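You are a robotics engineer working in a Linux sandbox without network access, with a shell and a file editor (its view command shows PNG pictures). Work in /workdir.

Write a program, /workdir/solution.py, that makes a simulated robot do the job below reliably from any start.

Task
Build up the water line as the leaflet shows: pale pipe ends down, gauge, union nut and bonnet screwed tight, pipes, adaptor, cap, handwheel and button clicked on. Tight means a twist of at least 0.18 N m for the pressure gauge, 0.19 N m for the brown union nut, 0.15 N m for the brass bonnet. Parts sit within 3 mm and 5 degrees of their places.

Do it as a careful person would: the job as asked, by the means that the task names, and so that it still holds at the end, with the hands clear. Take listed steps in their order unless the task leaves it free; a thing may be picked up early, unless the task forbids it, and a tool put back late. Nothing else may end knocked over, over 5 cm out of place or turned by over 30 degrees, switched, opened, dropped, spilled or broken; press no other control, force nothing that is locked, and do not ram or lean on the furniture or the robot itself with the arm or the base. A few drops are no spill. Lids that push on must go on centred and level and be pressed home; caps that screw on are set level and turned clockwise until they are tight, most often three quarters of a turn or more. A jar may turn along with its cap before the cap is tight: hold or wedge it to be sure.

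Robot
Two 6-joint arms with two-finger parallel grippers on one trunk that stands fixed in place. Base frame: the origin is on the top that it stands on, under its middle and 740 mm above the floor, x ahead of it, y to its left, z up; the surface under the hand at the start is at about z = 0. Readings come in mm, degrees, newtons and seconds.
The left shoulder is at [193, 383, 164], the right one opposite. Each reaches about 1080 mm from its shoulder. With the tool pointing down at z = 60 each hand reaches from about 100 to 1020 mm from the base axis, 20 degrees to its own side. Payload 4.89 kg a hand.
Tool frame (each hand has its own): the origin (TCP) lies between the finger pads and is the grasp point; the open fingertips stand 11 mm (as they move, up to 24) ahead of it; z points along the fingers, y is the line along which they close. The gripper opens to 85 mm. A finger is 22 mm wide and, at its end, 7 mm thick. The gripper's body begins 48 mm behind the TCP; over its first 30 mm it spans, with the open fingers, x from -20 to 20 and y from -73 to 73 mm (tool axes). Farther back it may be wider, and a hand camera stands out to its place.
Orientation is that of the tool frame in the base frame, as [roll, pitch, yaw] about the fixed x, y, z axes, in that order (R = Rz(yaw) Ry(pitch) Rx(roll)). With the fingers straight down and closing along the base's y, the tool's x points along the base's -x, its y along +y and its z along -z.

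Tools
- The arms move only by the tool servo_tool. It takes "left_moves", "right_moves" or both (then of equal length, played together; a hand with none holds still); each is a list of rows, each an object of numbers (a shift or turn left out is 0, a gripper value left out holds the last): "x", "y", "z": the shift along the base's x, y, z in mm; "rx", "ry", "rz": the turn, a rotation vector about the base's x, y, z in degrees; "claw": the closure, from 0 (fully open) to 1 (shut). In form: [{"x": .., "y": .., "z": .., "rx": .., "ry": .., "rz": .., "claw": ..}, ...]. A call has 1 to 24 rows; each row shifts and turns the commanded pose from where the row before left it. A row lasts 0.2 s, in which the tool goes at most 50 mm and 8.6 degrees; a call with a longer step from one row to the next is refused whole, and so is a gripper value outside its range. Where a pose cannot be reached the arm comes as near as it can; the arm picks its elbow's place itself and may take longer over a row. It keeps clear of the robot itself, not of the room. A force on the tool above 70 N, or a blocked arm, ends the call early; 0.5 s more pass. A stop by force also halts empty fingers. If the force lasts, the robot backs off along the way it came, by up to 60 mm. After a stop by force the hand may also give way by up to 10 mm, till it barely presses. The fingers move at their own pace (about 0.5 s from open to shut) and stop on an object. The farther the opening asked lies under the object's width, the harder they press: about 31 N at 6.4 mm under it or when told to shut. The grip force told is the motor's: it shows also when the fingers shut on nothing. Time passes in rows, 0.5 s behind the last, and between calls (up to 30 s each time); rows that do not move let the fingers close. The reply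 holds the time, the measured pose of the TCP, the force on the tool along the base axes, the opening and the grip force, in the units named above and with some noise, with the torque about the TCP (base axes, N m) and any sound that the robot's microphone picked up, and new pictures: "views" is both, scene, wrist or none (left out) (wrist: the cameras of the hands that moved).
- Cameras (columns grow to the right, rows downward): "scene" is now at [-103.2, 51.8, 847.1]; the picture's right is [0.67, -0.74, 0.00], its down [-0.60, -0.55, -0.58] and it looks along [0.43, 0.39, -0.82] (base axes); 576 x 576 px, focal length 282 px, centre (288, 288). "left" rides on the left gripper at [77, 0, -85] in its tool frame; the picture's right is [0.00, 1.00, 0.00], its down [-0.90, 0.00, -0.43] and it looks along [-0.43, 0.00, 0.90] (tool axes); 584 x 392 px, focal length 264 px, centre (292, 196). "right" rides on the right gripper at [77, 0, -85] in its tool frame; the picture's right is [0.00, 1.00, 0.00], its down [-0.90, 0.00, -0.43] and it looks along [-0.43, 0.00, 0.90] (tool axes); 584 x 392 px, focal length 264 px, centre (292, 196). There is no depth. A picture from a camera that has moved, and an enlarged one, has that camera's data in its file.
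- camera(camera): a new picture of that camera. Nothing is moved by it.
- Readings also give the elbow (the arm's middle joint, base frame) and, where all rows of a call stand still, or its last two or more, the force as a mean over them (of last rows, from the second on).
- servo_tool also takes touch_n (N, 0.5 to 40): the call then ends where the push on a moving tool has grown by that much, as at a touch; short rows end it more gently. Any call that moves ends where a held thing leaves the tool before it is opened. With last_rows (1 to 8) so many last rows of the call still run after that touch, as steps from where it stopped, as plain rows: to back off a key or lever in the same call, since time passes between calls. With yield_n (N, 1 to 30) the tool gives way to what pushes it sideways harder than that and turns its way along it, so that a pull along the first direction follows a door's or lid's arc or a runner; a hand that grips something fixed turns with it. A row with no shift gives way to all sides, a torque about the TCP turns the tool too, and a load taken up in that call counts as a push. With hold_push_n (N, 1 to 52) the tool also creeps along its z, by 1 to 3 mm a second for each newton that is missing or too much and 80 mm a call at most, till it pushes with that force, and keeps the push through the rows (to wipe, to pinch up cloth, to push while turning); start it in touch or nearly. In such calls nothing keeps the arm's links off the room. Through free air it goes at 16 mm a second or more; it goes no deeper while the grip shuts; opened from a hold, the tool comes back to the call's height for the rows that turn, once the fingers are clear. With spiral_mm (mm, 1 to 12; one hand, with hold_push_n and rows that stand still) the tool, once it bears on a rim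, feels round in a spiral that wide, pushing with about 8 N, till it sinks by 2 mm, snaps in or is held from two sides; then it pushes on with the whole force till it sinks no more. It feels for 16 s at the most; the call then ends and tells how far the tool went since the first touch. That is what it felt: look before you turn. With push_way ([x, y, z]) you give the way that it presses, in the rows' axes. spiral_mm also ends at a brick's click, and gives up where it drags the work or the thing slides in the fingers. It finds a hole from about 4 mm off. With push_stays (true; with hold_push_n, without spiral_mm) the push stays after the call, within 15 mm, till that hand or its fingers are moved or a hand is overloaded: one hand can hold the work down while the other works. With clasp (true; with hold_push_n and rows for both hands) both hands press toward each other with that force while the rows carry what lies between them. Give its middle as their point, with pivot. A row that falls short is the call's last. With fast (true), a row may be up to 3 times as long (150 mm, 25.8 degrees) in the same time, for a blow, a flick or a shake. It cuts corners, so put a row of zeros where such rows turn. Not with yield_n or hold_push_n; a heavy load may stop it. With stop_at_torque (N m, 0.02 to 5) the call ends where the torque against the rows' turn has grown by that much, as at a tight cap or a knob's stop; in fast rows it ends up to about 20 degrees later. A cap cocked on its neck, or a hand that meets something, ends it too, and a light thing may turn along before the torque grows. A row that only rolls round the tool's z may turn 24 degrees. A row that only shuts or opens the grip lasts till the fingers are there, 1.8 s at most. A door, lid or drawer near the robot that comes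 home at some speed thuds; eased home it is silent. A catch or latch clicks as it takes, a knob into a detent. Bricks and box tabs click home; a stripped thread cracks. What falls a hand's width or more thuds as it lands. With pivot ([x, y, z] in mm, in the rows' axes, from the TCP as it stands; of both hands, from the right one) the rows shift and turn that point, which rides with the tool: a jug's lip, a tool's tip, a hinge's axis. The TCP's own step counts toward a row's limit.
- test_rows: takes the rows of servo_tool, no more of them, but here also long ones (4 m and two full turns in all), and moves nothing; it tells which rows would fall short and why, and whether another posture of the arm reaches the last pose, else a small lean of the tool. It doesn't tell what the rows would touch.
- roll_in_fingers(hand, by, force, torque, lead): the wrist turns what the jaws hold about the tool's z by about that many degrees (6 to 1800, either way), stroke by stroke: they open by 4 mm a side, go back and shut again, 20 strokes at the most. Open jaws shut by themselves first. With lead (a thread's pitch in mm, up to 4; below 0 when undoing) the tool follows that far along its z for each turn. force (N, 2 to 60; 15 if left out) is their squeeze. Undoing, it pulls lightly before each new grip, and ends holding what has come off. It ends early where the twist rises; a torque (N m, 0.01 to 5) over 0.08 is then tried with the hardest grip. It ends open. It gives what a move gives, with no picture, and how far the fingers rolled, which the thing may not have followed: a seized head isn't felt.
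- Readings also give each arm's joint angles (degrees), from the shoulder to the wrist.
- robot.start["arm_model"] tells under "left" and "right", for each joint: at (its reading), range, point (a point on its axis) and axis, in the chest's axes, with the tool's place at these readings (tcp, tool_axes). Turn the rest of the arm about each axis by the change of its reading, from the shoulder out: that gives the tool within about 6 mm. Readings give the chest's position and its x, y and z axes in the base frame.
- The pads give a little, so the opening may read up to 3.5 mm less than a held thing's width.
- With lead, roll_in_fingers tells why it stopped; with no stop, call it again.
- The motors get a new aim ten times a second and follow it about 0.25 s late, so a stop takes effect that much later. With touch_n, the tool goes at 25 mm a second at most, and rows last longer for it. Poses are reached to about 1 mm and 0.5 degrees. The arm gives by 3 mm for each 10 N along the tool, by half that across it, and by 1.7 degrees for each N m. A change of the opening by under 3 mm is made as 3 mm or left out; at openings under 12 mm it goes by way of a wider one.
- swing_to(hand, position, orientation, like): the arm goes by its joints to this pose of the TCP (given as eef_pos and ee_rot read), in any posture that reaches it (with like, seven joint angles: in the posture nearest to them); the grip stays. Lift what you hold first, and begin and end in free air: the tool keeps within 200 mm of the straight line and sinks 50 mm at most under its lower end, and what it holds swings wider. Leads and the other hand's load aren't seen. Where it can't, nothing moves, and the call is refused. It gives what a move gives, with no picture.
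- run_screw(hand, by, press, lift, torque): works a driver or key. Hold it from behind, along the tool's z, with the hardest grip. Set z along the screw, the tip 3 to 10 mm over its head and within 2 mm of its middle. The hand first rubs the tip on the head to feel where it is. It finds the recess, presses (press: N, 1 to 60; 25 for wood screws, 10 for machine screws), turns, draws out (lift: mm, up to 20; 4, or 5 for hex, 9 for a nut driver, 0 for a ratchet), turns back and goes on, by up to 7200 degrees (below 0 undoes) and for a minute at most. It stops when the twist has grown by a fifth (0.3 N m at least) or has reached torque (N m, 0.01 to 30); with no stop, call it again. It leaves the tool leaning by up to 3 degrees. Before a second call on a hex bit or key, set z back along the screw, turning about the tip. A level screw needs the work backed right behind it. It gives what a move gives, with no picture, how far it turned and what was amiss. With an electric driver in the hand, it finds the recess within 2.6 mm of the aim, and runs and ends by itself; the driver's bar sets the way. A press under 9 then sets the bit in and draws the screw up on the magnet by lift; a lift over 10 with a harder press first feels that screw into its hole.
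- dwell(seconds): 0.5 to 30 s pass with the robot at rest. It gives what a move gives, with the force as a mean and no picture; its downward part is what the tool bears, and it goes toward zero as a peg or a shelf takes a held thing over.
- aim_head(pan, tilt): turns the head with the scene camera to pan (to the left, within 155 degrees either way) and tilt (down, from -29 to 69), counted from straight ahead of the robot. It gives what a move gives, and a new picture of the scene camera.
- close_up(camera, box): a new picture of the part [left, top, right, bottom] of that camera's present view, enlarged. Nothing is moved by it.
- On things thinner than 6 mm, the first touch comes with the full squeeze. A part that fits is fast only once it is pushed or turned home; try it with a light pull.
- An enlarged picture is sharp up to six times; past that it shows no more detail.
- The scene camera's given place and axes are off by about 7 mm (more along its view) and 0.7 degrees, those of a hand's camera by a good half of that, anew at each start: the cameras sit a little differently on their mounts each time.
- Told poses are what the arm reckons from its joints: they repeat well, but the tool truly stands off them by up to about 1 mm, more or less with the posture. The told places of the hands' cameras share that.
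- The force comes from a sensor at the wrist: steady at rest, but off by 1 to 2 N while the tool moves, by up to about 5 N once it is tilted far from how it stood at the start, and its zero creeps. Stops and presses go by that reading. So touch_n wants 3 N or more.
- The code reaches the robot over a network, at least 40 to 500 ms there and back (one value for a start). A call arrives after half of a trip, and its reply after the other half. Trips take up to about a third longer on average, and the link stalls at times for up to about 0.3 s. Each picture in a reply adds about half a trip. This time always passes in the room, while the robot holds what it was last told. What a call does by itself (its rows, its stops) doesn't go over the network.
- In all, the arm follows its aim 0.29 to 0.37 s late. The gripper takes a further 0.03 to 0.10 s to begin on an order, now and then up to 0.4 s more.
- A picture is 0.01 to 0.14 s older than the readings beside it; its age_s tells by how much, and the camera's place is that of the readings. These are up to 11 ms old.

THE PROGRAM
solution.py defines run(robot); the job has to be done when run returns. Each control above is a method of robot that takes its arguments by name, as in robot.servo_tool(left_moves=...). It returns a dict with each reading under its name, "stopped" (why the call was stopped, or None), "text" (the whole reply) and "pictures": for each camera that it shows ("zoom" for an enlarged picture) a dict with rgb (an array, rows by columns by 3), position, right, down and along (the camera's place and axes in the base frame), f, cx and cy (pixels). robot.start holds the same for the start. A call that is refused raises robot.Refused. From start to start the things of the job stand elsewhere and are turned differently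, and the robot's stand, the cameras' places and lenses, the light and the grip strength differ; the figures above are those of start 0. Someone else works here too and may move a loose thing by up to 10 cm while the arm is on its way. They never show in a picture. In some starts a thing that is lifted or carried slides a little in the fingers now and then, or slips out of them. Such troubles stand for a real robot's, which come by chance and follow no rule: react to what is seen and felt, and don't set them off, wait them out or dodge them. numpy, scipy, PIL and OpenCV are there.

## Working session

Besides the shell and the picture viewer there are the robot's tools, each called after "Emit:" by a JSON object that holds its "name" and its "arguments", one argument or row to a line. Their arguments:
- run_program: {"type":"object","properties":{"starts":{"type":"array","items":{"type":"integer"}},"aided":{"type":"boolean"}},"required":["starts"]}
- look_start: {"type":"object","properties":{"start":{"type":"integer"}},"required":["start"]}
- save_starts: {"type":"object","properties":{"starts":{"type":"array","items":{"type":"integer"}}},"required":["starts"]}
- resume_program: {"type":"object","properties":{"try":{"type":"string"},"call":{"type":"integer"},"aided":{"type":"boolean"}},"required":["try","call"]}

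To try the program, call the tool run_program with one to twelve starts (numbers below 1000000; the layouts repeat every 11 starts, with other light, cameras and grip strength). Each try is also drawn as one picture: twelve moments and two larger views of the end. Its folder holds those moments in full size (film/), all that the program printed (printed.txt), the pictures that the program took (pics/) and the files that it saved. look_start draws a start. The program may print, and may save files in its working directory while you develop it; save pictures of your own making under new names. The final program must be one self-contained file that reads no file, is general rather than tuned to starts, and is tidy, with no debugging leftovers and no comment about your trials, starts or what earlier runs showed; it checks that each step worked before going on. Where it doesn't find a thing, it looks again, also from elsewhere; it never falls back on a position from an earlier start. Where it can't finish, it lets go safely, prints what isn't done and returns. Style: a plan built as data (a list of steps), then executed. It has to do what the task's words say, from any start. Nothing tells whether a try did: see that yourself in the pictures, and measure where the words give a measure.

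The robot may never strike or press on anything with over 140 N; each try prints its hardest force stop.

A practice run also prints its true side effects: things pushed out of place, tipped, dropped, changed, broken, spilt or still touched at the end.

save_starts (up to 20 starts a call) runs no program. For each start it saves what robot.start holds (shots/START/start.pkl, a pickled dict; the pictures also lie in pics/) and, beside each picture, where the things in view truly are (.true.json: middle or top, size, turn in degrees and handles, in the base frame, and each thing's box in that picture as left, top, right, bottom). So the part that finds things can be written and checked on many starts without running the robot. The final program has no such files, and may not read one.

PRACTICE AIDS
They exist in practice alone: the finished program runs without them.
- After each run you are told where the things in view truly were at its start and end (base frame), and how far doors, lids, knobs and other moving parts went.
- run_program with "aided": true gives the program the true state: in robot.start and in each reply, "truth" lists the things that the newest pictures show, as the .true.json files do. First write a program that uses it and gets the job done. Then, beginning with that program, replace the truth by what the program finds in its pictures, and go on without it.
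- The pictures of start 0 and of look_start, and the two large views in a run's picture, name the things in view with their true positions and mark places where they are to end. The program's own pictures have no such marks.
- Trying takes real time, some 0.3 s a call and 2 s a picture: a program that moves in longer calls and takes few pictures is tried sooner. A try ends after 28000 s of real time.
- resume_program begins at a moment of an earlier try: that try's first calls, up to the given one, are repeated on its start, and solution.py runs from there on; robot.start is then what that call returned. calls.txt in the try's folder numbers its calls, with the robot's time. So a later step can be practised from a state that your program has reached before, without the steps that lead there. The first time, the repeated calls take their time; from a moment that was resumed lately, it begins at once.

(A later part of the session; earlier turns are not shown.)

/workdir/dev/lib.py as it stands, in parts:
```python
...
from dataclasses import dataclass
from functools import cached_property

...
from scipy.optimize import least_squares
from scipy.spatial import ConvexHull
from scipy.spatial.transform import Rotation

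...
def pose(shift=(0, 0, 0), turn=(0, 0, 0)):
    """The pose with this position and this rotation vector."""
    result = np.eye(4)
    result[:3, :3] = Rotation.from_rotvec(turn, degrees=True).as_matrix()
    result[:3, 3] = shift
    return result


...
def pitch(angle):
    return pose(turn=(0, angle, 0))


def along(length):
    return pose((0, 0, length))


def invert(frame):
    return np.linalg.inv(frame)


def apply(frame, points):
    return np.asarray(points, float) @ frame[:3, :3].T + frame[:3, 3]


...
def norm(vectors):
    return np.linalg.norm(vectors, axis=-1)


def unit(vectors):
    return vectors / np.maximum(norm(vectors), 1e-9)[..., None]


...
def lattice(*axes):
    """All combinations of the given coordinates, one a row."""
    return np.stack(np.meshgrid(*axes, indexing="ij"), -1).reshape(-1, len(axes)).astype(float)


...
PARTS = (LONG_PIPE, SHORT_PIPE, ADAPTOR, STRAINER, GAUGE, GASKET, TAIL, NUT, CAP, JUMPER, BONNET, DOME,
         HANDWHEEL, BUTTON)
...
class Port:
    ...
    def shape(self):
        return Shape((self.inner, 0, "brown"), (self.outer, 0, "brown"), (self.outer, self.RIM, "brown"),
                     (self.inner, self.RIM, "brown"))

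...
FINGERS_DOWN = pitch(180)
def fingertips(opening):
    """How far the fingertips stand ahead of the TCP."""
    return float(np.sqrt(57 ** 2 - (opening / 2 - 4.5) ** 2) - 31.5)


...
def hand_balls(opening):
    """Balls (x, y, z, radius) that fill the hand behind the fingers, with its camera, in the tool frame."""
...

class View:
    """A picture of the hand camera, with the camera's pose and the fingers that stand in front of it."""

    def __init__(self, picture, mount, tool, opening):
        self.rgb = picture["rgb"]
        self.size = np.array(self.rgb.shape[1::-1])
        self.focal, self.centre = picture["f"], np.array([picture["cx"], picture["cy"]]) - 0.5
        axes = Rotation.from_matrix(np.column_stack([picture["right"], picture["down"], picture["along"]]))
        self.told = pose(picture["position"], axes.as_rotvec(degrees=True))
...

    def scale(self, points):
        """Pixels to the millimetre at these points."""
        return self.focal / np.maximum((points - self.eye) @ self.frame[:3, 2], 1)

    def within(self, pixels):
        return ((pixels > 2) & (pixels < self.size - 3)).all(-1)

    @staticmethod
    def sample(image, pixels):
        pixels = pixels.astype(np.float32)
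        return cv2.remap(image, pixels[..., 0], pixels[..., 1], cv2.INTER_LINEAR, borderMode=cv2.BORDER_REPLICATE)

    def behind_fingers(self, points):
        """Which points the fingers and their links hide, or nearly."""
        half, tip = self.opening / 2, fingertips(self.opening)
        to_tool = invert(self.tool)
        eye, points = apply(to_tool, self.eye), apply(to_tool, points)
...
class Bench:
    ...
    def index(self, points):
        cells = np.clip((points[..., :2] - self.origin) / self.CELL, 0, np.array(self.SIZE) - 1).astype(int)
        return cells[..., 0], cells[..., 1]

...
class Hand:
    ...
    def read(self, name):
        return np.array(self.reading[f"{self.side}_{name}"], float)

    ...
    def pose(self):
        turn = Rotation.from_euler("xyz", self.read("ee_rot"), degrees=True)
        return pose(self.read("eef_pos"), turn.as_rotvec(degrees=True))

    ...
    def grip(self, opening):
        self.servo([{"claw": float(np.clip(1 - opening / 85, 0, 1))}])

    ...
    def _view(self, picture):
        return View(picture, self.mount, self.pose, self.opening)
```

```bash
cd /workdir; cat src/60_plan.py src/70_hand.py
```

```text
# ---------------------------------------------------------------- keeping clear

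class Bench:
    """What stands on the bench around one arm: a height map of the fixed things, and the poses of the parts."""

    CELL = 2.0
    SIZE = (500, 860)

    def __init__(self, arm):
        self.origin = np.array([-150.0, arm.shoulder[1] - self.SIZE[1] * self.CELL / 2])
        self.level = 0.0
        self.manifold = None
        self.others = np.zeros(self.SIZE, np.int16)      # heights of the things that are no part of the job
        self.open = np.zeros(self.SIZE, bool)            # where the top has been seen
        self.places = {}
        self.fitted = []

    @cached_property
    def cells(self):
        """The middle of each cell."""
        return (lattice(*map(np.arange, self.SIZE)).reshape(*self.SIZE, 2) + 0.5) * self.CELL + self.origin

    def index(self, points):
        cells = np.clip((points[..., :2] - self.origin) / self.CELL, 0, np.array(self.SIZE) - 1).astype(int)
        return cells[..., 0], cells[..., 1]

    def port(self, port):
        return self.manifold @ pose((0, port.offset, 0))

    def heights(self, without=()):
        heights = self.others.copy()
        solids = [apply(frame, part.skin) for part, frame in self.places.items() if part not in without]
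        if self.manifold is not None:
            solids += [apply(self.port(port), lattice([0], [0], [port.RIM]) + disc(port.outer)) for port in PORTS]
            solids += [apply(self.manifold, lattice(np.arange(-w, w + 1), np.arange(-l, l + 1), [h]))
                       for w, l, h in (BOARD, RUN)]
        for points in solids:
            np.maximum.at(heights, self.index(points), np.rint(points[:, 2] - self.level).astype(np.int16))
        return heights


def disc(radius):
    points = lattice(*[np.arange(-radius, radius + 1)] * 2, [0])
    return points[norm(points) <= radius]


class Planner:
    """Tells which postures are clear of the bench's things and of the robot itself, and finds ways between them."""

    WIDEST = 36
    EFFORT = np.array([1.5, 1.5, 1.0, 0.8, 0.8, 0.5])

    def __init__(self, arm, bench, without=()):
        self.arm, self.bench = arm, bench
        grown = [bench.heights(without)]
        for count in range(self.WIDEST):
            form = cv2.MORPH_CROSS if count % 2 else cv2.MORPH_RECT
            grown.append(cv2.dilate(grown[-1], cv2.getStructuringElement(form, (3, 3))))
        self.grown = np.stack(grown)

    def top(self, points, radius):
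        """The greatest height within a radius of each point."""
        steps = np.minimum(np.rint(np.asarray(radius) / self.bench.CELL), self.WIDEST).astype(int)
        return self.grown[(steps, *self.bench.index(points))] + self.bench.level

    def _balls_clear(self, centres, radii):
        return np.all([centres[..., 2] - depth * radii > self.top(centres, width * radii)
                       for width, depth in ((0.5, 1), (0.85, 0.87), (1, 0.53))], (0, 2))

    def clear(self, joints, opening, margin, load=None, under=0.7):
        """Which rows of joint values keep this margin; fingers and load keep only 'under' to what lies below."""
        result = np.isfinite(joints[:, 0])
        result[result] = self.arm.self_gap(joints[result], opening) > min(margin, 6) - 4
        if result.any():
            frames, hand = self.arm.tool(joints[result]), hand_balls(opening)
            tips = pad_points(opening) if load is None else np.r_[pad_points(opening), load]
            placed = np.r_[tips, hand[:, :3]] @ frames[:, :3, :3].transpose(0, 2, 1) + frames[:, None, :3, 3]
            tips, centres = placed[:, :len(tips)], placed[:, len(tips):]
            result[result] = (tips[..., 2] - under > self.top(tips, margin)).all(1) \
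                & self._balls_clear(centres, hand[:, 3] + margin) \
                & self._balls_clear(self.arm.link_balls(joints[result]), np.array(56.0 + margin))
        return result

    def in_sight(self, eyes, joints, target, nearest):
        """Which camera places see a target past the things farther than 'nearest' from it, and past the arm."""
        line = target + np.linspace(0, 1, 40)[:, None] * (eyes[:, None] - target)
        hidden = (line[..., 2] < self.top(line, 6)) & (norm((line - target)[..., :2]) > nearest)
        return ~(hidden | self.arm.covers(joints, line)).any(1)

    def rate(self, stops, opening, start=None):
        """The cost of each series of tool poses (first axis: the series): infinite unless all of it is clear."""
        count, length = stops.shape[:2]
        joints = self.arm.joints(stops.reshape(-1, 4, 4)).reshape(count, length, 6)
        passing = np.abs(np.diff(joints, axis=1)).max((1, 2), initial=0) < 60
        cost = np.full(count, np.inf)
        for margin, price in ((2, 60), (4, 25), (8, 8), (14, 0)):
            for stop in range(length):
                passing[passing] = self.clear(joints[passing, stop], opening, margin)
            cost[passing] = price
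        cost += np.maximum(0, np.abs(joints[..., 4] - 90).max(1) - 45)
        if start is not None:
            cost += 0.03 * np.abs(joints[:, -1] - start) @ self.EFFORT
        return np.nan_to_num(cost, nan=np.inf, posinf=np.inf)

    def between(self, start, end):
        """Joint values along the direct way, close enough to be checked and to be sent as rows."""
        tcp = self.arm.tool(np.linspace(start, end, 5))[:, :3, 3]
        count = max(np.abs(end - start).max() / 3, norm(np.diff(tcp, axis=0)).sum() / 12)
        return np.linspace(start, end, int(count) + 2)[1:]

    def way(self, start, goal, opening, load=None):
        """Joint values along a clear way, or None. It leads by way of raised and halfway poses where it has to."""
        ends = self.arm.tool(np.array([start, goal]))
        stops = [pose((0, 0, rise)) @ end for end in ends for rise in (30, 70, 120, 190)]
        stops += [end @ along(-back) for end in ends for back in (50, 110)]
        nodes = np.r_[[start, goal], self.arm.joints(stops)]
        random = np.random.default_rng(0)
        for margin, extra in ((16, 6), (8, 20), (4, 40), (2, 60)):
            blend = start + random.uniform(0, 1, (extra, 1)) * (goal - start)
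            frames = self.arm.tool(blend)
            frames[:, :3, 3] += random.uniform([-40, -90, 20], [160, 90, 220], (extra, 3))
            nodes = np.r_[nodes, self.arm.joints(frames)]
            nodes = nodes[np.isfinite(nodes[:, 0])]
            way = self._search(nodes, opening, load, margin)
            if way is not None:
                return way
        return None

    def _search(self, nodes, opening, load, margin):
        """The cheapest chain of direct ways from the first node to the second."""
        tcp = self.arm.tool(nodes)[:, :3, 3]
        usable = self.clear(nodes, opening, margin, load, margin)
        usable[1] = True
        lengths = norm((nodes[:, None] - nodes) * self.EFFORT) + 0.2 * norm(tcp[:, None] - tcp)
        queue, reached = [(0.0, 0.0, 0, 0)], {}
        while queue:
            _, cost, node, parent = heapq.heappop(queue)
            if node in reached:
                continue
            piece = self.between(nodes[parent], nodes[node]) if node else np.empty((0, 6))
            if node and not self._piece_clear(piece, tcp[:2], opening, load, margin):
                continue
            reached[node] = np.r_[reached.get(parent, piece), piece]
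            if node == 1:
                return reached[node]
            for other in np.flatnonzero(usable):
                total = cost + lengths[node, other] + 3
                heapq.heappush(queue, (total + lengths[other, 1], total, other, node))
        return None

    def _piece_clear(self, piece, ends, opening, load, margin):
        """The margin holds along the way; close to the two ends, which are given, a small one does."""
        tight = piece[~self.clear(piece, opening, margin, load, margin)]
        near = norm(self.arm.tool(tight)[:, None, :3, 3] - ends).min(1) < 45
        return near.all() and self.clear(tight, opening, 1.5, load).all()


# ---------------------------------------------------------------- the hand

class Hand:
    """Moves one hand and takes its pictures."""

    def __init__(self, robot, side):
        self.robot, self.side = robot, side
        self.arm = Arm(side, robot.start)
        self.reading = robot.start
        self.mount = np.eye(4)
        self.aim = self.pose      # the commanded pose, which the hand stands off while it presses

    def read(self, name):
        return np.array(self.reading[f"{self.side}_{name}"], float)

    @property
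    def pose(self):
        turn = Rotation.from_euler("xyz", self.read("ee_rot"), degrees=True)
        return pose(self.read("eef_pos"), turn.as_rotvec(degrees=True))

    @property
    def joints(self):
        return np.delete(self.read("joint angles"), 2)

    @property
    def opening(self):
        return float(self.read("width"))

    def servo(self, rows, **options):
        """Sends rows (shift and turn) and tells whether the call was stopped early."""
        moves = [row if isinstance(row, dict) else dict(zip(("x", "y", "z", "rx", "ry", "rz"), map(float, row)))
                 for row in rows]
        self.reading = self.robot.servo_tool(**{f"{self.side}_moves": moves}, **options)
        stopped = self.reading["stopped"]
        if stopped or "hold_push_n" in options:
            self.aim = self.pose
        else:
            for row in rows:
                if not isinstance(row, dict):
                    self.aim = pose(self.aim[:3, 3] + row[:3], row[3:]) @ pose(-self.aim[:3, 3]) @ self.aim
        if stopped and ("left the tool" in stopped or "limit" in stopped or "blocked" in stopped):
            raise Trouble(stopped)
        return bool(stopped)

    def follow(self, frames, step=45.0, rest=0, **options):
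        """Goes through these poses, at most 'step' a row, and rests for some rows; tells whether it was stopped."""
        rows, last = [], self.aim
        for frame in frames:
            change = difference(last, frame)
            count = int(max(norm(change[:3]) / step, norm(change[3:]) / 8.4)) + 1
            rows += [change / count] * count
            last = frame
        rows += [np.zeros(6)] * rest
        return any(self.servo(rows[first:first + 24], **options) for first in range(0, len(rows), 24))

    def travel(self, way, step=45.0):
        """Follows a planned way, with as few rows as keep to it."""
        frames, kept, last = self.arm.tool(way), [], self.aim
        for frame, following in zip(frames, frames[1:]):
            change = difference(last, following)
            if norm(change[:3]) > step or norm(change[3:]) > 8.3:
                kept.append(frame)
                last = frame
        self.follow(kept + [frames[-1]], step, rest=2)
        miss = difference(self.pose, frames[-1])
        self.aim = self.pose
        if norm(miss[:3]) > 6 or norm(miss[3:]) > 3:
            raise Trouble("the arm fell short of its way")

    def settle(self, frame, step=45.0):
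        """Goes to a pose in free air and takes out what is left of the error."""
        self.follow([frame], step, rest=2)
        self.aim = self.pose
        miss = difference(self.aim, frame)
        if norm(miss[:3]) > 4:
            raise Trouble("the arm fell short of its pose")
        if norm(miss[:3]) > 0.25 or norm(miss[3:]) > 0.3:
            self.follow([frame], rest=1)

    def grip(self, opening):
        self.servo([{"claw": float(np.clip(1 - opening / 85, 0, 1))}])

    def look(self, target=None, radius=None):
        """A picture: the whole view, or enlarged to hold a ball about a target."""
        if target is None:
            return self._view(self.robot.camera(camera=self.side)["pictures"][self.side])
        whole = View(self.robot.start["pictures"][self.side], np.eye(4), None, None)
        start = Hand(self.robot, self.side).pose
        whole.frame = self.pose @ invert(start) @ whole.told @ self.mount
        whole.eye = whole.frame[:3, 3]
        ray = unit(target - whole.eye) @ whole.frame[:3, 2]
        half = np.clip(radius * whole.scale(target) / ray / whole.size[1], 1 / 12, 1 / 2) * whole.size
        centre = np.clip(whole.project(target), half, whole.size - half)
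        return self.enlarge(np.r_[centre - half, centre + half])

    def enlarge(self, box):
        return self._view(self.robot.close_up(camera=self.side, box=np.rint(box).astype(int).tolist())["pictures"]["zoom"])

    def _view(self, picture):
        return View(picture, self.mount, self.pose, self.opening)
```

```bash
cd /workdir; cat dev/x0.py dev/x1.py dev/build.sh dev/draw.py dev/mont.py lst.py
```

```text
import pickle, time
SHOTS=[]
def keep(tag,view,**k):
    SHOTS.append(dict(tag=tag,rgb=view.rgb,told=view.told,frame=view.frame,focal=view.focal,centre=view.centre,tool=view.tool,opening=view.opening,**k))
class X:
    "experiment helper: truth for coarse places"
    def __init__(s,robot,state=None):
        s.robot=robot; s.hand=h=Hand(robot,'left'); s.arm=h.arm; s.bench=b=Bench(h.arm)
        b.manifold=pose((340,424,0))
        c=b.cells
        for y0 in (435,-280,1135):
            m=(abs(c[...,1]-y0)<215)&(c[...,0]>518)&(c[...,0]<720); b.others[m]=np.minimum(270,(c[...,0][m]-515)*2)
        for x,y,a,bb,hh in [(300,825,24,32,67),(440,-5,27,27,16),(355,-5,27,27,16),(230,820,10,10,15),(230,890,15,25,41),(260,15,11,11,25)]:
            b.others[(abs(c[...,0]-x)<a)&(abs(c[...,1]-y)<bb)]=hh
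    def truth(s,part,r=None):
        r=r or s.robot.camera(camera='scene')
        for t in r['truth']:
            if t['name']==part.name: return t
    def go(s,frame,load=None,without=(),step=45):
        p=Planner(s.arm,s.bench,without); q=s.arm.joints([frame])[0]
        w=p.way(s.hand.joints,q,s.hand.opening,load)
        if w is None: raise Trouble('no way')
        s.hand.travel(w,step)
    def view_pose(s,target,yaw,slant,dist,off=0):
        "camera ray 'slant' degrees from vertical; off: degrees from the tool axis"
        a=np.radians(25.4+off); v=np.array([-np.sin(a),0,np.cos(a)])
        return pose(target)@spin(yaw)@FINGERS_DOWN@pitch(25.4+off-slant)@pose(-CAMERA-dist*v)
    def calibrate(s):
        b=s.bench; views=[]
        for yaw,slant,dist,off in [(0,10,260,-10),(90,40,200,0),(150,10,230,0),(-90,40,200,0),(-150,20,200,-5),(0,5,170,0)]:
            f=s.view_pose(apply(b.manifold,[0,0,70]),yaw,slant,dist,off)
            try: s.go(f)
            except Trouble as e: print('skip',yaw,e); continue
            views+=[(p,s.hand.look(apply(b.port(p),[0,0,70]),34)) for p in PORTS]
        m0=b.manifold; x=np.zeros(10)
        def put(x):
            for p,v in views: v.remount(pose(x[:3],x[3:6]))
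            b.manifold=m0@pose(x[6:9],(0,0,x[9]))
        for search,dist in [(10,1.5),(4,1.5),(0,1),(0,.6),(0,.6)]:
            put(x); M=[]
            for p,v in views:
                pts,d=visible_edges(p,b.port(p),v)
                if len(pts)<20: continue
                e=apply(b.port(p),pts),d@b.port(p)[:3,:3].T
                M.append((p,v,pts,v.match(*e,dist,v.best_shift(*e,search) if search else 0)))
            def res(x):
                put(x); return np.concatenate([v.misfit(apply(b.port(p),pts),*m) for p,v,pts,m in M])
            r=least_squares(res,x,loss='soft_l1',f_scale=dist/3); x=r.x
        put(x); s.hand.mount=pose(x[:3],x[3:6]); b.level=b.manifold[2,3]; print('cal',x.round(2),np.median(abs(r.fun)).round(3))
    def measure(s,part,frame,search=5,tag='pre'):
        sh=part.shape; c=apply(frame,sh.middle); v=s.hand.look(c,sh.reach+8)
        hd=np.degrees(np.arctan2(frame[1,2],frame[0,2])) if lean(frame)>1 else 0
        f,sup=fit(sh,[v],lambda x:sh.resting(c[:2]+x[:2],hd+x[2],lean(frame),s.bench.level),[5,5,5 if lean(frame)>1 else .01],search)
        keep(tag,v,part=part.name,fit=f); print(' measured',part.name,(apply(f,sh.middle)-c).round(2),round(sup,2)); return f
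    def inhand(s,part,held):
        h=s.hand; T=h.pose; sh=part.shape; v=h.look(apply(T@held,sh.middle),sh.reach+6)
        place=lambda x:T@pose(x[:3])@held@pose(sh.middle)@pose(turn=(x[3],x[4],0))@pose(-sh.middle)
        f,sup=fit(sh,[v],place,[2,.5,1,1.5,1.5],3); keep('hand',v,part=part.name,fit=f)
        n=invert(T)@f; print(' in hand',part.name,(n-held)[:3,3].round(2),np.degrees((n-held)[:3,2]).round(1),round(sup,2)); return n
    def pick(s,part,G,width,pre=12):
        "G: tool pose in the part's frame"
        h=s.hand; b=s.bench; f=b.places[part]; op=min(85,width+pre); p=Planner(s.arm,b,[part])
        ang=np.arange(0,360,15) if lean(f)<1 else np.array([0,180.])
        st=np.array([[f@spin(a)@G@along(-k) for k in (0,15,40,75)] for a in ang]); c=p.rate(st,op,h.joints); i=c.argmin()
        print(part.name,'grasp',ang[i],c[i].round(1))
        if not np.isfinite(c[i]): raise Trouble('no grasp')
        h.grip(op); s.go(st[i,-1]); f=b.places[part]=s.measure(part,f); T=f@spin(ang[i])@G
        h.settle(T@along(-22)); h.follow([T],4,rest=1,touch_n=8); h.grip(width-part.squeeze)
        print(' grip',h.opening,h.read('grasp_force'),h.read('ft_force'),difference(T,h.pose).round(1))
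        held=invert(h.pose)@f; del b.places[part]
        h.follow([pose((0,0,12))@h.aim],5); h.follow([pose((0,0,45))@h.aim],20,rest=2)
        return held,s.inhand(part,held)
    def topgrip(s,part,width=None): 
        return along(part.tips+fingertips(width or part.bands[0][2]))@FINGERS_DOWN
    def carry(s,part,held,target,width,backs=(0,25),yaws=np.arange(0,360,15),pre=10):
        h=s.hand; p=Planner(s.arm,s.bench); G=invert(held)
        st=np.array([[target@spin(a)@along(k)@G for k in backs] for a in yaws]); c=p.rate(st,width+pre,h.joints); i=c.argmin(); print(' place',yaws[i],c[i].round(1))
        if not np.isfinite(c[i]): raise Trouble('no place')
        s.go(st[i,-1],load=apply(held,part.shape.skin(6)),step=30); return target@spin(yaws[i])
    def say(s,tag,held=None):
        h=s.hand; r=h.reading; snd=[l for l in r['text'].split('\n') if not l.startswith(('left_','right_','chest','clock','left joints','stopped in'))]
        print('  ',tag,'t',r['clock'],'P',((h.pose@held) if held is not None else h.pose)[:3,3].round(1),'F',h.read('ft_force'),'M',h.read('moment'),'w',h.opening,(r['stopped'] or '')[:70],snd)
    def stand(s,part,station,width,spot,phi=45):
        h=s.hand; b=s.bench
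        G=along(station)@FINGERS_DOWN@pitch(-phi)@along(-fingertips(width))
        held,seen=s.pick(part,G,width)
        t=s.carry(part,seen,pose((*spot,b.level)),width,(1,30))
        h.settle(t@along(4)@invert(seen),15); h.follow([t@along(-2)@invert(seen)],.7,touch_n=3); s.say('down',seen)
        h.grip(width+12); h.follow([h.aim@along(-50)],15); b.places[part]=t
    def check(s,part,frame,others=()):
        h=s.hand; sh=part.shape; c=apply(frame,sh.middle); vs=[]
        for yaws,slant in (((0,30,-30,60,-60),30),((90,-90,120,-120,60,-60),50)):
            for yaw in yaws:
                f=s.view_pose(c,yaw,slant,190); p=Planner(s.arm,s.bench); q=s.arm.joints([f])
                if p.clear(q,h.opening,10)[0] and p.in_sight(apply(f,CAMERA)[None],q,c,35)[0]: s.go(f); vs.append(h.look(c,sh.reach+12)); break
        oth=[(q.shape,s.bench.places[q]) for q in s.bench.fitted if q is not part]+[(p.shape,s.bench.port(p)) for p in PORTS]
        f,sup=fit(sh,vs,lambda x:pose(x[:3])@frame@pose(turn=(x[3],x[4],0)),[1,1,4,2,2],4,oth)
        for v in vs: keep('check',v,part=part.name,fit=f)
        t=s.truth(part,s.robot.camera(camera='left'))
        print(' CHECK',part.name,apply(invert(s.bench.manifold),f[:3,3]).round(2),'lean',round(lean(f),1),round(sup,2),'truth',t and (t['centre'],t['foot_top_z'],t['tilt'],t['yaw']))
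        return f
    def save(s):
        b=s.bench; pickle.dump(dict(mount=s.hand.mount,manifold=b.manifold,level=b.level,places={p.name:f for p,f in b.places.items()},fitted=[p.name for p in b.fitted]),open('state.pkl','wb')); pickle.dump(SHOTS,open('shots.pkl','wb'))
    def load(s,path):
        d=pickle.load(open(path,'rb')); b=s.bench; N={p.name:p for p in PARTS}
        s.hand.mount=d['mount']; b.manifold=d['manifold']; b.level=d['level']; b.places={N[k]:f for k,f in d['places'].items()}; b.fitted=[N[k] for k in d['fitted']]
    def lower(s,part,held,t,top,bottom,touch=4):
        h=s.hand; h.settle(t@along(top)@invert(held),12); h.follow([t@along(bottom)@invert(held)],1.0,touch_n=touch); s.say('lower',held)
    def push(s,held,forces):
        for n in forces:
            s.hand.servo([np.zeros(6)]*8,hold_push_n=n); s.say(f'push {n}',held)
    def release(s,part,held,width,gap=10):
        h=s.hand; f=h.pose@held; h.grip(width+gap); s.say('open'); h.follow([h.aim@along(-50)],12,rest=1); b=s.bench; b.places[part]=f; b.fitted.append(part); b.places[part]=s.check(part,f)
def run(robot):
    s=X(robot); h=s.hand; b=s.bench
    Hand(robot,'right').follow([pose((400,-420,350))@FINGERS_DOWN])
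    D=[(STRAINER,475,490),(GASKET,403,503),(TAIL,344,634),(JUMPER,407,274),(DOME,219,141),(LONG_PIPE,298,744,-101),(ADAPTOR,465,640,-95),(BONNET,518,125,-43),(NUT,263,529),(GAUGE,152,650),(SHORT_PIPE,467,354,27),(HANDWHEEL,271,381),(CAP,232,636),(BUTTON,293,160)]
    for p,x,y,*a in D: b.places[p]=p.shape.resting((x,y-1),a[0] if a else 0,90 if a else 0)
    try:
        s.calibrate()
        _,held=s.pick(JUMPER,s.topgrip(JUMPER),6)
        t=s.carry(JUMPER,held,b.port(VALVE),6,(53,80)); s.lower(JUMPER,held,t,74,51.5); s.release(JUMPER,held,6)
        pre,held=s.pick(GASKET,s.topgrip(GASKET),36)
        t=s.carry(GASKET,pre,b.port(UNION),36,(67,85)); s.lower(GASKET,pre,t,74,65); s.release(GASKET,pre,36)
        s.stand(LONG_PIPE,45,25,(300,720))
        _,held=s.pick(LONG_PIPE,s.topgrip(LONG_PIPE),25)
        t=s.carry(LONG_PIPE,held,b.port(TEE),25,(50,80)); s.lower(LONG_PIPE,held,t,74,48); s.push(held,[6,12,18,24,32]); s.release(LONG_PIPE,held,25)
    finally: s.save()
#!/bin/bash
cd /workdir; cat src/*.py "$@" > solution.py; python3 -c "import ast;ast.parse(open('solution.py').read())"; cat src/*.py > dev/lib.py
from lib import *
from mont import mont
import pickle
def overlay(view,model,frame,others=(),im=None,col=(0,255,0)):
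    im=view.rgb.copy() if im is None else im
    p,_=visible_edges(model,frame,view,others)
    for u in view.project(apply(frame,p)): cv2.circle(im,tuple(np.rint(u*16).astype(int).tolist()),14,col,-1,cv2.LINE_AA,4)
    return im
def T(pr):
    t=np.eye(4); t[:3,3]=pr[0]; t[:3,:3]=pr[1]; return t
import sys,pickle,numpy as np,cv2
def mont(ims,cols,out,size=None,labels=None):
    if size: ims=[cv2.resize(i,None,fx=size/max(i.shape[:2]),fy=size/max(i.shape[:2]),interpolation=cv2.INTER_AREA) for i in ims]
    H=max(i.shape[0] for i in ims);W=max(i.shape[1] for i in ims)
    rows=(len(ims)+cols-1)//cols; o=np.zeros((rows*H,cols*W,3),np.uint8)
    for k,i in enumerate(ims):
        y,x=k//cols*H,k%cols*W; o[y:y+i.shape[0],x:x+i.shape[1]]=i
        if labels: cv2.putText(o,str(labels[k]),(x+4,y+14),0,.5,(255,255,0),1,cv2.LINE_AA)
    cv2.imwrite(out,o[...,::-1])
if __name__=='__main__':
    s=pickle.load(open(sys.argv[1],'rb')); a,b=map(int,sys.argv[2].split(':')); s=s[a:b]
    mont([p['rgb'] for p in s],int(sys.argv[3]),'/tmp/a.png',int(sys.argv[4]) if len(sys.argv)>4 else None,[p['name'] for p in s])
import json,sys,pickle
for s in range(11):
    t={}
    for c in ['scene','left','right']:
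        for x in json.load(open(f'shots/{s}/pics/000_{c}.true.json'))['things']: t[x['name']]=x
    d=pickle.load(open(f'shots/{s}/start.pkl','rb'))
    print('==',s,d['left_eef_pos'],d['right_eef_pos'],d['pictures']['scene']['position'],d['text'].split('\n')[-1], d['arm_model']['left']['point'][0],d['arm_model']['right']['point'][0],d['chest position'])
    for n,x in sorted(t.items()):
        print('  ',n,x['centre'],x['size'],x['yaw'],x['tilt'],x['foot_top_z'],{k:v for k,v in x.items() if k not in('name','centre','size','yaw','tilt','foot_top_z','box')} or '')
```

```bash
cd /workdir; ls runs/008_start5 runs/005_start5 runs/004_start5; cat runs/008_start5/printed.txt; python3 lst.py | sed -n 1,200p | awk '/== 5/,/== 6/'
```

```text
runs/004_start5:
calls.txt
film
film.png
pics
printed.txt
shots.pkl
solution.py

runs/005_start5:
calls.txt
film
film.png
man.pkl
parts.pkl
pics
printed.txt
solution.py

runs/008_start5:
calls.txt
film
film.png
pics
printed.txt
shots.pkl
solution.py
state.pkl
cal [-3.09  3.03  1.45  0.24 -0.09 -0.01  0.16  0.17  0.43  0.01] 0.1
brass jumper grasp 345 2.1
 measured brass jumper [0.63 0.34 0.43] 0.76
 grip 5.7 39.0 [-0.1 -0.3  1.1] [-0.1  0.7 -0.1 -0.1 -0.2  0.4]
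 in hand brass jumper [-0.34 -0.05 -0.16] [-0.9 -0.7  0. ] 0.95
 place 15 2.0
   lower t 56.7 P [340.  329.4  54.9] F [-0.2  0.   1.1] M [ 0.   -0.05  0.01] w 5.7 stopped in row 22 (left hand): the force on the tool changed by as muc []
   open t 57.7 P [338.7 330.4 100. ] F [-0.2 -0.2  0.9] M [ 0.02 -0.04  0.01] w 15.9  []
 CHECK brass jumper [ -1.76 -94.85  54.02] lean 0.6 0.94 truth ([339.0, 331.0, 69.0], [54.0, 83.0], 0, 110.0)
black union gasket grasp 180 12.1
 measured black union gasket [-0.08 -0.26  0.43] 0.97
 grip 33.6 1.3 [-0.3  0.3  0.8] [ 0.4 -0.7  0.3 -0.1 -0.   0.3]
 in hand black union gasket [-3.66  0.09 -0.55] [-0.2  0.   0. ] 0.45
 place 0 1.7
   lower t 90.1 P [340.6 424.1  64.9] F [-0.2 -0.1  0.7] M [ 0.01 -0.05  0.01] w 32.7  []
   open t 91.2 P [341.  423.4  95.1] F [0.1 0.  0.8] M [ 0.   -0.02  0.  ] w 45.9  []
 CHECK black union gasket [-0.18 -0.77 62.36] lean 5.9 0.43 truth ([403.0, 501.0, 6.0], [0.0, 11.0], 0, -73.0)
long brown pipe grasp 0.0 inf
Traceback (most recent call last):
  File "solution.py", line 937, in run
    s.stand(LONG_PIPE,45,25,(300,720))
    ~~~~~~~^^^^^^^^^^^^^^^^^^^^^^^^^^^
  File "solution.py", line 898, in stand
    held,seen=s.pick(part,G,width)
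              ~~~~~~^^^^^^^^^^^^^^
  File "solution.py", line 878, in pick
    if not np.isfinite(c[i]): raise Trouble('no grasp')
                              ^^^^^^^^^^^^^^^^^^^^^^^^^
<run_path>.Trouble: no grasp
== 5 [388.7, 454.5, 336.2] [472.3, 50.8, 266.3] [  2.  968.3 861.8] chest axes: [[1.0, 0.0, 0.0], [0.0, 1.0, 0.0], [0.0, 0.0, 1.0]] [60.0, 420.0, 0.0] [60.0, -420.0, 0.0] [0.2, 0.0, 164.0]
   black union gasket [403.0, 503.0, 6.0] [36.0, 36.0, 11.0] -70.0 0 [0.0, 11.0] 
   blue adaptor [465.0, 640.0, 17.0] [34.0, 34.0, 43.0] 85.0 90 [0.0, 34.0] 
   blue cement tile [355.0, -5.0, 8.0] [50.0, 50.0, 16.0] 94.0 0 [0.0, 16.0] 
   blue index button [293.0, 160.0, 7.0] [17.0, 17.0, 13.0] -154.0 0 [0.0, 14.0] 
   brass bonnet [518.0, 125.0, 13.0] [31.0, 27.0, 57.0] 47.0 90 [0.0, 27.0] 
   brass jumper [407.0, 274.0, 15.0] [18.0, 18.0, 29.0] 95.0 0 [0.0, 29.0] 
   brown union nut [263.0, 529.0, 12.0] [54.0, 54.0, 23.0] 106.0 0 [0.0, 23.0] 
   brown union tail [344.0, 634.0, 18.0] [37.0, 37.0, 35.0] -17.0 0 [0.0, 35.0] 
   chrome cover dome [219.0, 141.0, 12.0] [52.0, 52.0, 23.0] -123.0 0 [0.0, 23.0] 
   long brown pipe [298.0, 744.0, 13.0] [25.0, 25.0, 85.0] 79.0 90 [0.0, 25.0] 
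   orange strainer washer [475.0, 490.0, 8.0] [19.0, 19.0, 16.0] 168.0 0 [0.0, 16.0] 
   pressure gauge [152.0, 650.0, 23.0] [53.0, 53.0, 46.0] -35.0 0 [0.0, 46.0] 
   red cement tile [440.0, -5.0, 8.0] [50.0, 50.0, 16.0] -85.0 0 [0.0, 16.0] 
   red handwheel [271.0, 381.0, 11.0] [47.0, 47.0, 22.0] -10.0 0 [0.0, 22.0] 
   short brown pipe [467.0, 354.0, 13.0] [25.0, 25.0, 52.0] -153.0 90 [0.0, 25.0] 
   white test cap [232.0, 636.0, 13.0] [33.0, 33.0, 26.0] -93.0 0 [0.0, 26.0] 
== 6 [206.9, 923.4, 279.9] [388.0, 11.5, 340.2] [ -76.3 -139.6  875.9] chest axes: [[1.0, 0.0, 0.0], [0.0, 1.0, 0.0], [0.0, 0.0, 1.0]] [60.0, 420.0, 0.0] [60.0, -420.0, 0.0] [0.1, 0.1, 164.0]
```

View /workdir/start0/pics/000_scene.png

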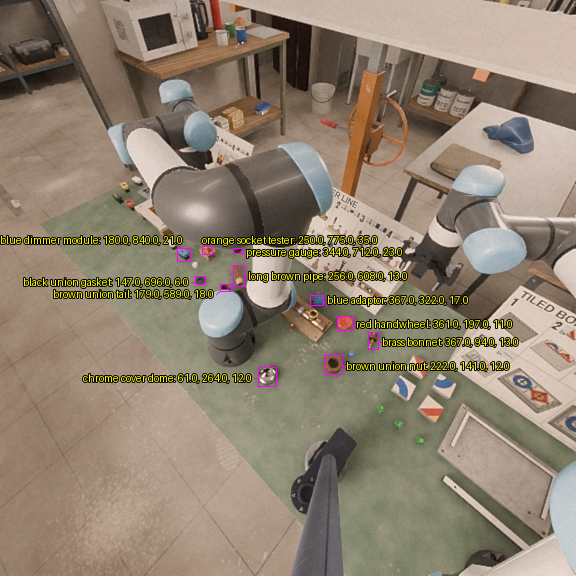

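```bash
cd /workdir; sed -n 25,60p runs/008_start5/calls.txt | cut -c1-420
```

```text
25 32.5 s close_up
26 32.8 s close_up
27 35.0 s servo_tool
28 37.0 s servo_tool
29 37.2 s close_up
30 38.9 s servo_tool
31 40.1 s servo_tool
32 42.2 s servo_tool
33 43.4 s servo_tool
34 44.8 s servo_tool
35 46.7 s servo_tool
36 46.9 s close_up
37 49.0 s servo_tool
38 50.4 s servo_tool
39 51.5 s servo_tool
40 56.7 s servo_tool
41 57.7 s servo_tool
42 59.6 s servo_tool
43 61.1 s servo_tool
44 61.3 s close_up
45 65.3 s servo_tool
46 65.6 s close_up
47 65.9 s camera
48 67.2 s servo_tool
49 72.4 s servo_tool
50 72.6 s close_up
51 74.3 s servo_tool
52 75.5 s servo_tool
53 77.7 s servo_tool
54 78.9 s servo_tool
55 80.2 s servo_tool
56 82.0 s servo_tool
57 82.2 s close_up
58 84.8 s servo_tool
59 86.2 s servo_tool
60 87.3 s servo_tool
```

```bash
cd /workdir; cat > src/65_grip.py <<'EOF'
# ---------------------------------------------------------------- grips

@dataclass(frozen=True, eq=False)
class Grip:
    frame: np.ndarray      # the tool's pose in the part's frame
    width: float
    cost: float = 0.0


def fitting_grip(part):
    """The grip from straight above, in which a part is fitted."""
    width = part.bands[0][2]
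    return Grip(along(part.tips + fingertips(width)) @ FINGERS_DOWN, width)


@cache
def slanted_grips(part):
    """The sound ways to hold a part across its axis, at any slant to it; long contact near its middle is best."""
    grips, skin = [], part.shape.skin(3)
    for low, high, width in part.bands:
        tip, hand = fingertips(width), hand_balls(width)
        line = lattice([0], [0], np.arange(low, high + 0.1, 0.5))
        stations = np.linspace(low, high, min(7, int((high - low) / 4) + 2))
        for slant, station, depth in lattice(np.arange(-180, 180, 7.5), stations, [2, 5, 9, 14]):
            frame = along(station) @ FINGERS_DOWN @ pitch(slant) @ along(depth - tip)
            contact, body = apply(invert(frame), line), apply(invert(frame), skin)
            held = line[(np.abs(contact[:, 0]) < 9.5) & (contact[:, 2] < tip - 2) & (contact[:, 2] > tip - 30), 2]
            in_the_way = (np.abs(body[:, 1]) > width / 2 + 0.6) & (np.abs(body[:, 0]) < 12.5) & (body[:, 2] < tip + 1)
            if len(held) < min(10, len(line) - 2) or in_the_way.any() \
                    or (norm(body[:, None] - hand[:, :3]) < hand[:, 3] + 2).any():
                continue
            overhang = abs(np.clip(part.shape.middle[2], held[0], held[-1]) - part.shape.middle[2])
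            grips.append(Grip(frame, width, 1.5 * max(0, 18 - held[-1] + held[0]) + overhang + 30 / depth))
    return sorted(grips, key=lambda grip: grip.cost)


EOF
sed -i 's/from functools import cached_property/from functools import cache, cached_property/' src/10_head.py
dev/build.sh; cd dev; cat > t1.py <<'EOF'
from lib import *
import time
for p in PARTS:
    t=time.time(); g=slanted_grips(p); print(p.name,len(g),round(time.time()-t,2),np.round(p.shape.rests))
EOF
python3 t1.py
```

```text
long brown pipe 894 3.26 [  0.  90. 180.]
short brown pipe 992 1.49 [  0.  90. 180.]
blue adaptor 1122 1.63 [  0.  90. 118. 180.]
orange strainer washer 476 0.16 [  0.  72. 180.]
pressure gauge 1050 3.13 [  0.  67.  88. 180.]
black union gasket 476 0.29 [  0.  90. 180.]
brown union tail 807 1.07 [  0.  27.  96. 180.]
brown union nut 1180 2.57 [  0.  90. 180.]
white test cap 1164 1.13 [  0.  90. 124. 180.]
brass jumper 818 0.3 [  0. 104. 180.]
brass bonnet 1274 1.03 [  0.  90. 104. 180.]
chrome cover dome 643 1.29 [  0. 180.]
red handwheel 834 0.82 [  0.  33.  90. 180.]
blue index button 453 0.12 [  0.  55.  90. 180.]
```

```bash
cd /workdir; python3 - <<'EOF'
import re
s=open('src/50_view.py').read()
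a=s.index('class View:'); b=s.index('    @staticmethod\n    def sample')
s=s[:a]+'''class Lens:
    """A camera's pose and optics."""

    def __init__(self, frame, focal, centre, size):
        self.frame, self.focal, self.centre, self.size = frame, focal, centre, size

    @property
    def eye(self):
        return self.frame[:3, 3]

    def project(self, points):
        local = (points - self.eye) @ self.frame[:3, :3]
        return self.centre + self.focal * local[..., :2] / np.maximum(local[..., 2:], 1)

    def rays(self, pixels):
        return unit(np.c_[(pixels - self.centre) / self.focal, np.ones(len(pixels))]) @ self.frame[:3, :3].T

    def scale(self, points):
        """Pixels to the millimetre at these points."""
        return self.focal / np.maximum((points - self.eye) @ self.frame[:3, 2], 1)

    def within(self, pixels):
        return ((pixels > 2) & (pixels < self.size - 3)).all(-1)


class View(Lens):
    """A picture of the hand camera, with the fingers that stand in front of it."""

    def __init__(self, picture, mount, tool, opening):
        axes = Rotation.from_matrix(np.column_stack([picture["right"], picture["down"], picture["along"]]))
        self.told = pose(picture["position"], axes.as_rotvec(degrees=True))
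        self.rgb, self.tool, self.opening = picture["rgb"], tool, opening
        centre = np.array([picture["cx"], picture["cy"]]) - 0.5
        super().__init__(self.told @ mount, picture["f"], centre, np.array(self.rgb.shape[1::-1]))

    @cached_property
    def smooth(self):
        return cv2.GaussianBlur(self.rgb.astype(np.float32), (0, 0), 0.9)

'''+s[b:]
open('src/50_view.py','w').write(s)

s=open('src/70_hand.py').read()
s=s.replace('''        self.mount = np.eye(4)
        self.aim = self.pose      # the commanded pose, which the hand stands off while it presses
''','''        self.aim = self.pose        # the commanded pose, which the hand stands off while it presses
        self.mount = np.eye(4)      # how the camera truly sits, from where it is told to
        self.first = self._view(robot.start["pictures"][side])
''')
a=s.index('        whole = View(self.robot.start'); b=s.index('        ray = unit(target')
s=s[:a]+'        whole = self.lens(self.pose)\n'+s[b:]
s=s.replace('''    def look(self, target''','''    def lens(self, tool):
        """The camera with the tool in this pose."""
        first = self.first
        return Lens(tool @ invert(first.tool) @ first.told @ self.mount, first.focal, first.centre, first.size)

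    def look(self, target''')
s=s.replace('''        return self._view(self.robot.close_up(camera=self.side, box=np.rint(box).astype(int).tolist())["pictures"]["zoom"])''',
'''        reply = self.robot.close_up(camera=self.side, box=np.rint(box).astype(int).tolist())
        return self._view(reply["pictures"]["zoom"])''')
open('src/70_hand.py','w').write(s)

s=open('src/20_shape.py').read()
a=s.index('    @cached_property\n    def rests')
s=s[:a]+'''    @cached_property
    def settles(self):
        """For each whole degree of lean, the lean to which the shape falls when it is let go on a level surface."""
        row, column = np.nonzero(self.section)
        weight = np.average((row - 1) * self.CELL, weights=column)
        angles = np.radians(np.arange(181))[:, None]
        height = np.max((weight - self.corners[:, 1]) * np.cos(angles) + self.corners[:, 0] * np.sin(angles), 1)
        leans = np.arange(181)
        for _ in range(180):
            around = np.clip(leans[:, None] + np.arange(-3, 4), 0, 180)
            leans = around[np.arange(181), height[around].argmin(1)]
        return leans

    @property
    def rests(self):
        return np.unique(self.settles)


'''
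open('src/20_shape.py','w').write(s)
s=open('src/10_head.py').read().replace('from scipy.spatial import ConvexHull\n','')
open('src/10_head.py','w').write(s)
s=open('src/65_grip.py').read()
s=s.replace("tip, hand = fingertips(width), hand_balls(width)","tip = fingertips(width)")
s=s.replace('''in_the_way.any() \\
                    or (norm(body[:, None] - hand[:, :3]) < hand[:, 3] + 2).any():''','''in_the_way.any() or body[:, 2].min() < -42:''')
open('src/65_grip.py','w').write(s)
EOF
dev/build.sh; cd dev; cat > t1.py <<'EOF'
from lib import *
import time
for p in PARTS:
    t=time.time(); g=slanted_grips(p); s=p.shape.settles; print(p.name,len(g),round(time.time()-t,2),[(int(r),int(np.flatnonzero(s==r)[0]),int(np.flatnonzero(s==r)[-1])) for r in p.shape.rests])
EOF
python3 t1.py
```

```text
long brown pipe 1046 0.09 [(0, 0, 14), (90, 15, 165), (180, 166, 180)]
short brown pipe 1261 0.09 [(0, 0, 22), (90, 23, 156), (180, 157, 180)]
blue adaptor 1261 0.09 [(0, 0, 39), (90, 40, 155), (180, 156, 180)]
orange strainer washer 476 0.03 [(0, 0, 28), (72, 29, 124), (180, 125, 180)]
pressure gauge 1214 0.09 [(0, 0, 25), (67, 26, 78), (88, 79, 117), (180, 118, 180)]
black union gasket 476 0.03 [(0, 0, 101), (180, 102, 180)]
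brown union tail 852 0.11 [(0, 0, 60), (96, 61, 141), (180, 142, 180)]
brown union nut 1214 0.09 [(0, 0, 65), (90, 66, 108), (180, 109, 180)]
white test cap 1216 0.08 [(0, 0, 46), (90, 47, 115), (124, 116, 126), (180, 127, 180)]
brass jumper 820 0.1 [(0, 0, 49), (104, 50, 172), (180, 173, 180)]
brass bonnet 1382 0.13 [(0, 0, 29), (90, 30, 173), (180, 174, 180)]
chrome cover dome 643 0.05 [(0, 0, 61), (180, 62, 180)]
red handwheel 834 0.06 [(0, 0, 76), (90, 77, 103), (180, 104, 180)]
blue index button 453 0.03 [(0, 0, 32), (55, 33, 71), (90, 72, 115), (180, 116, 180)]
```

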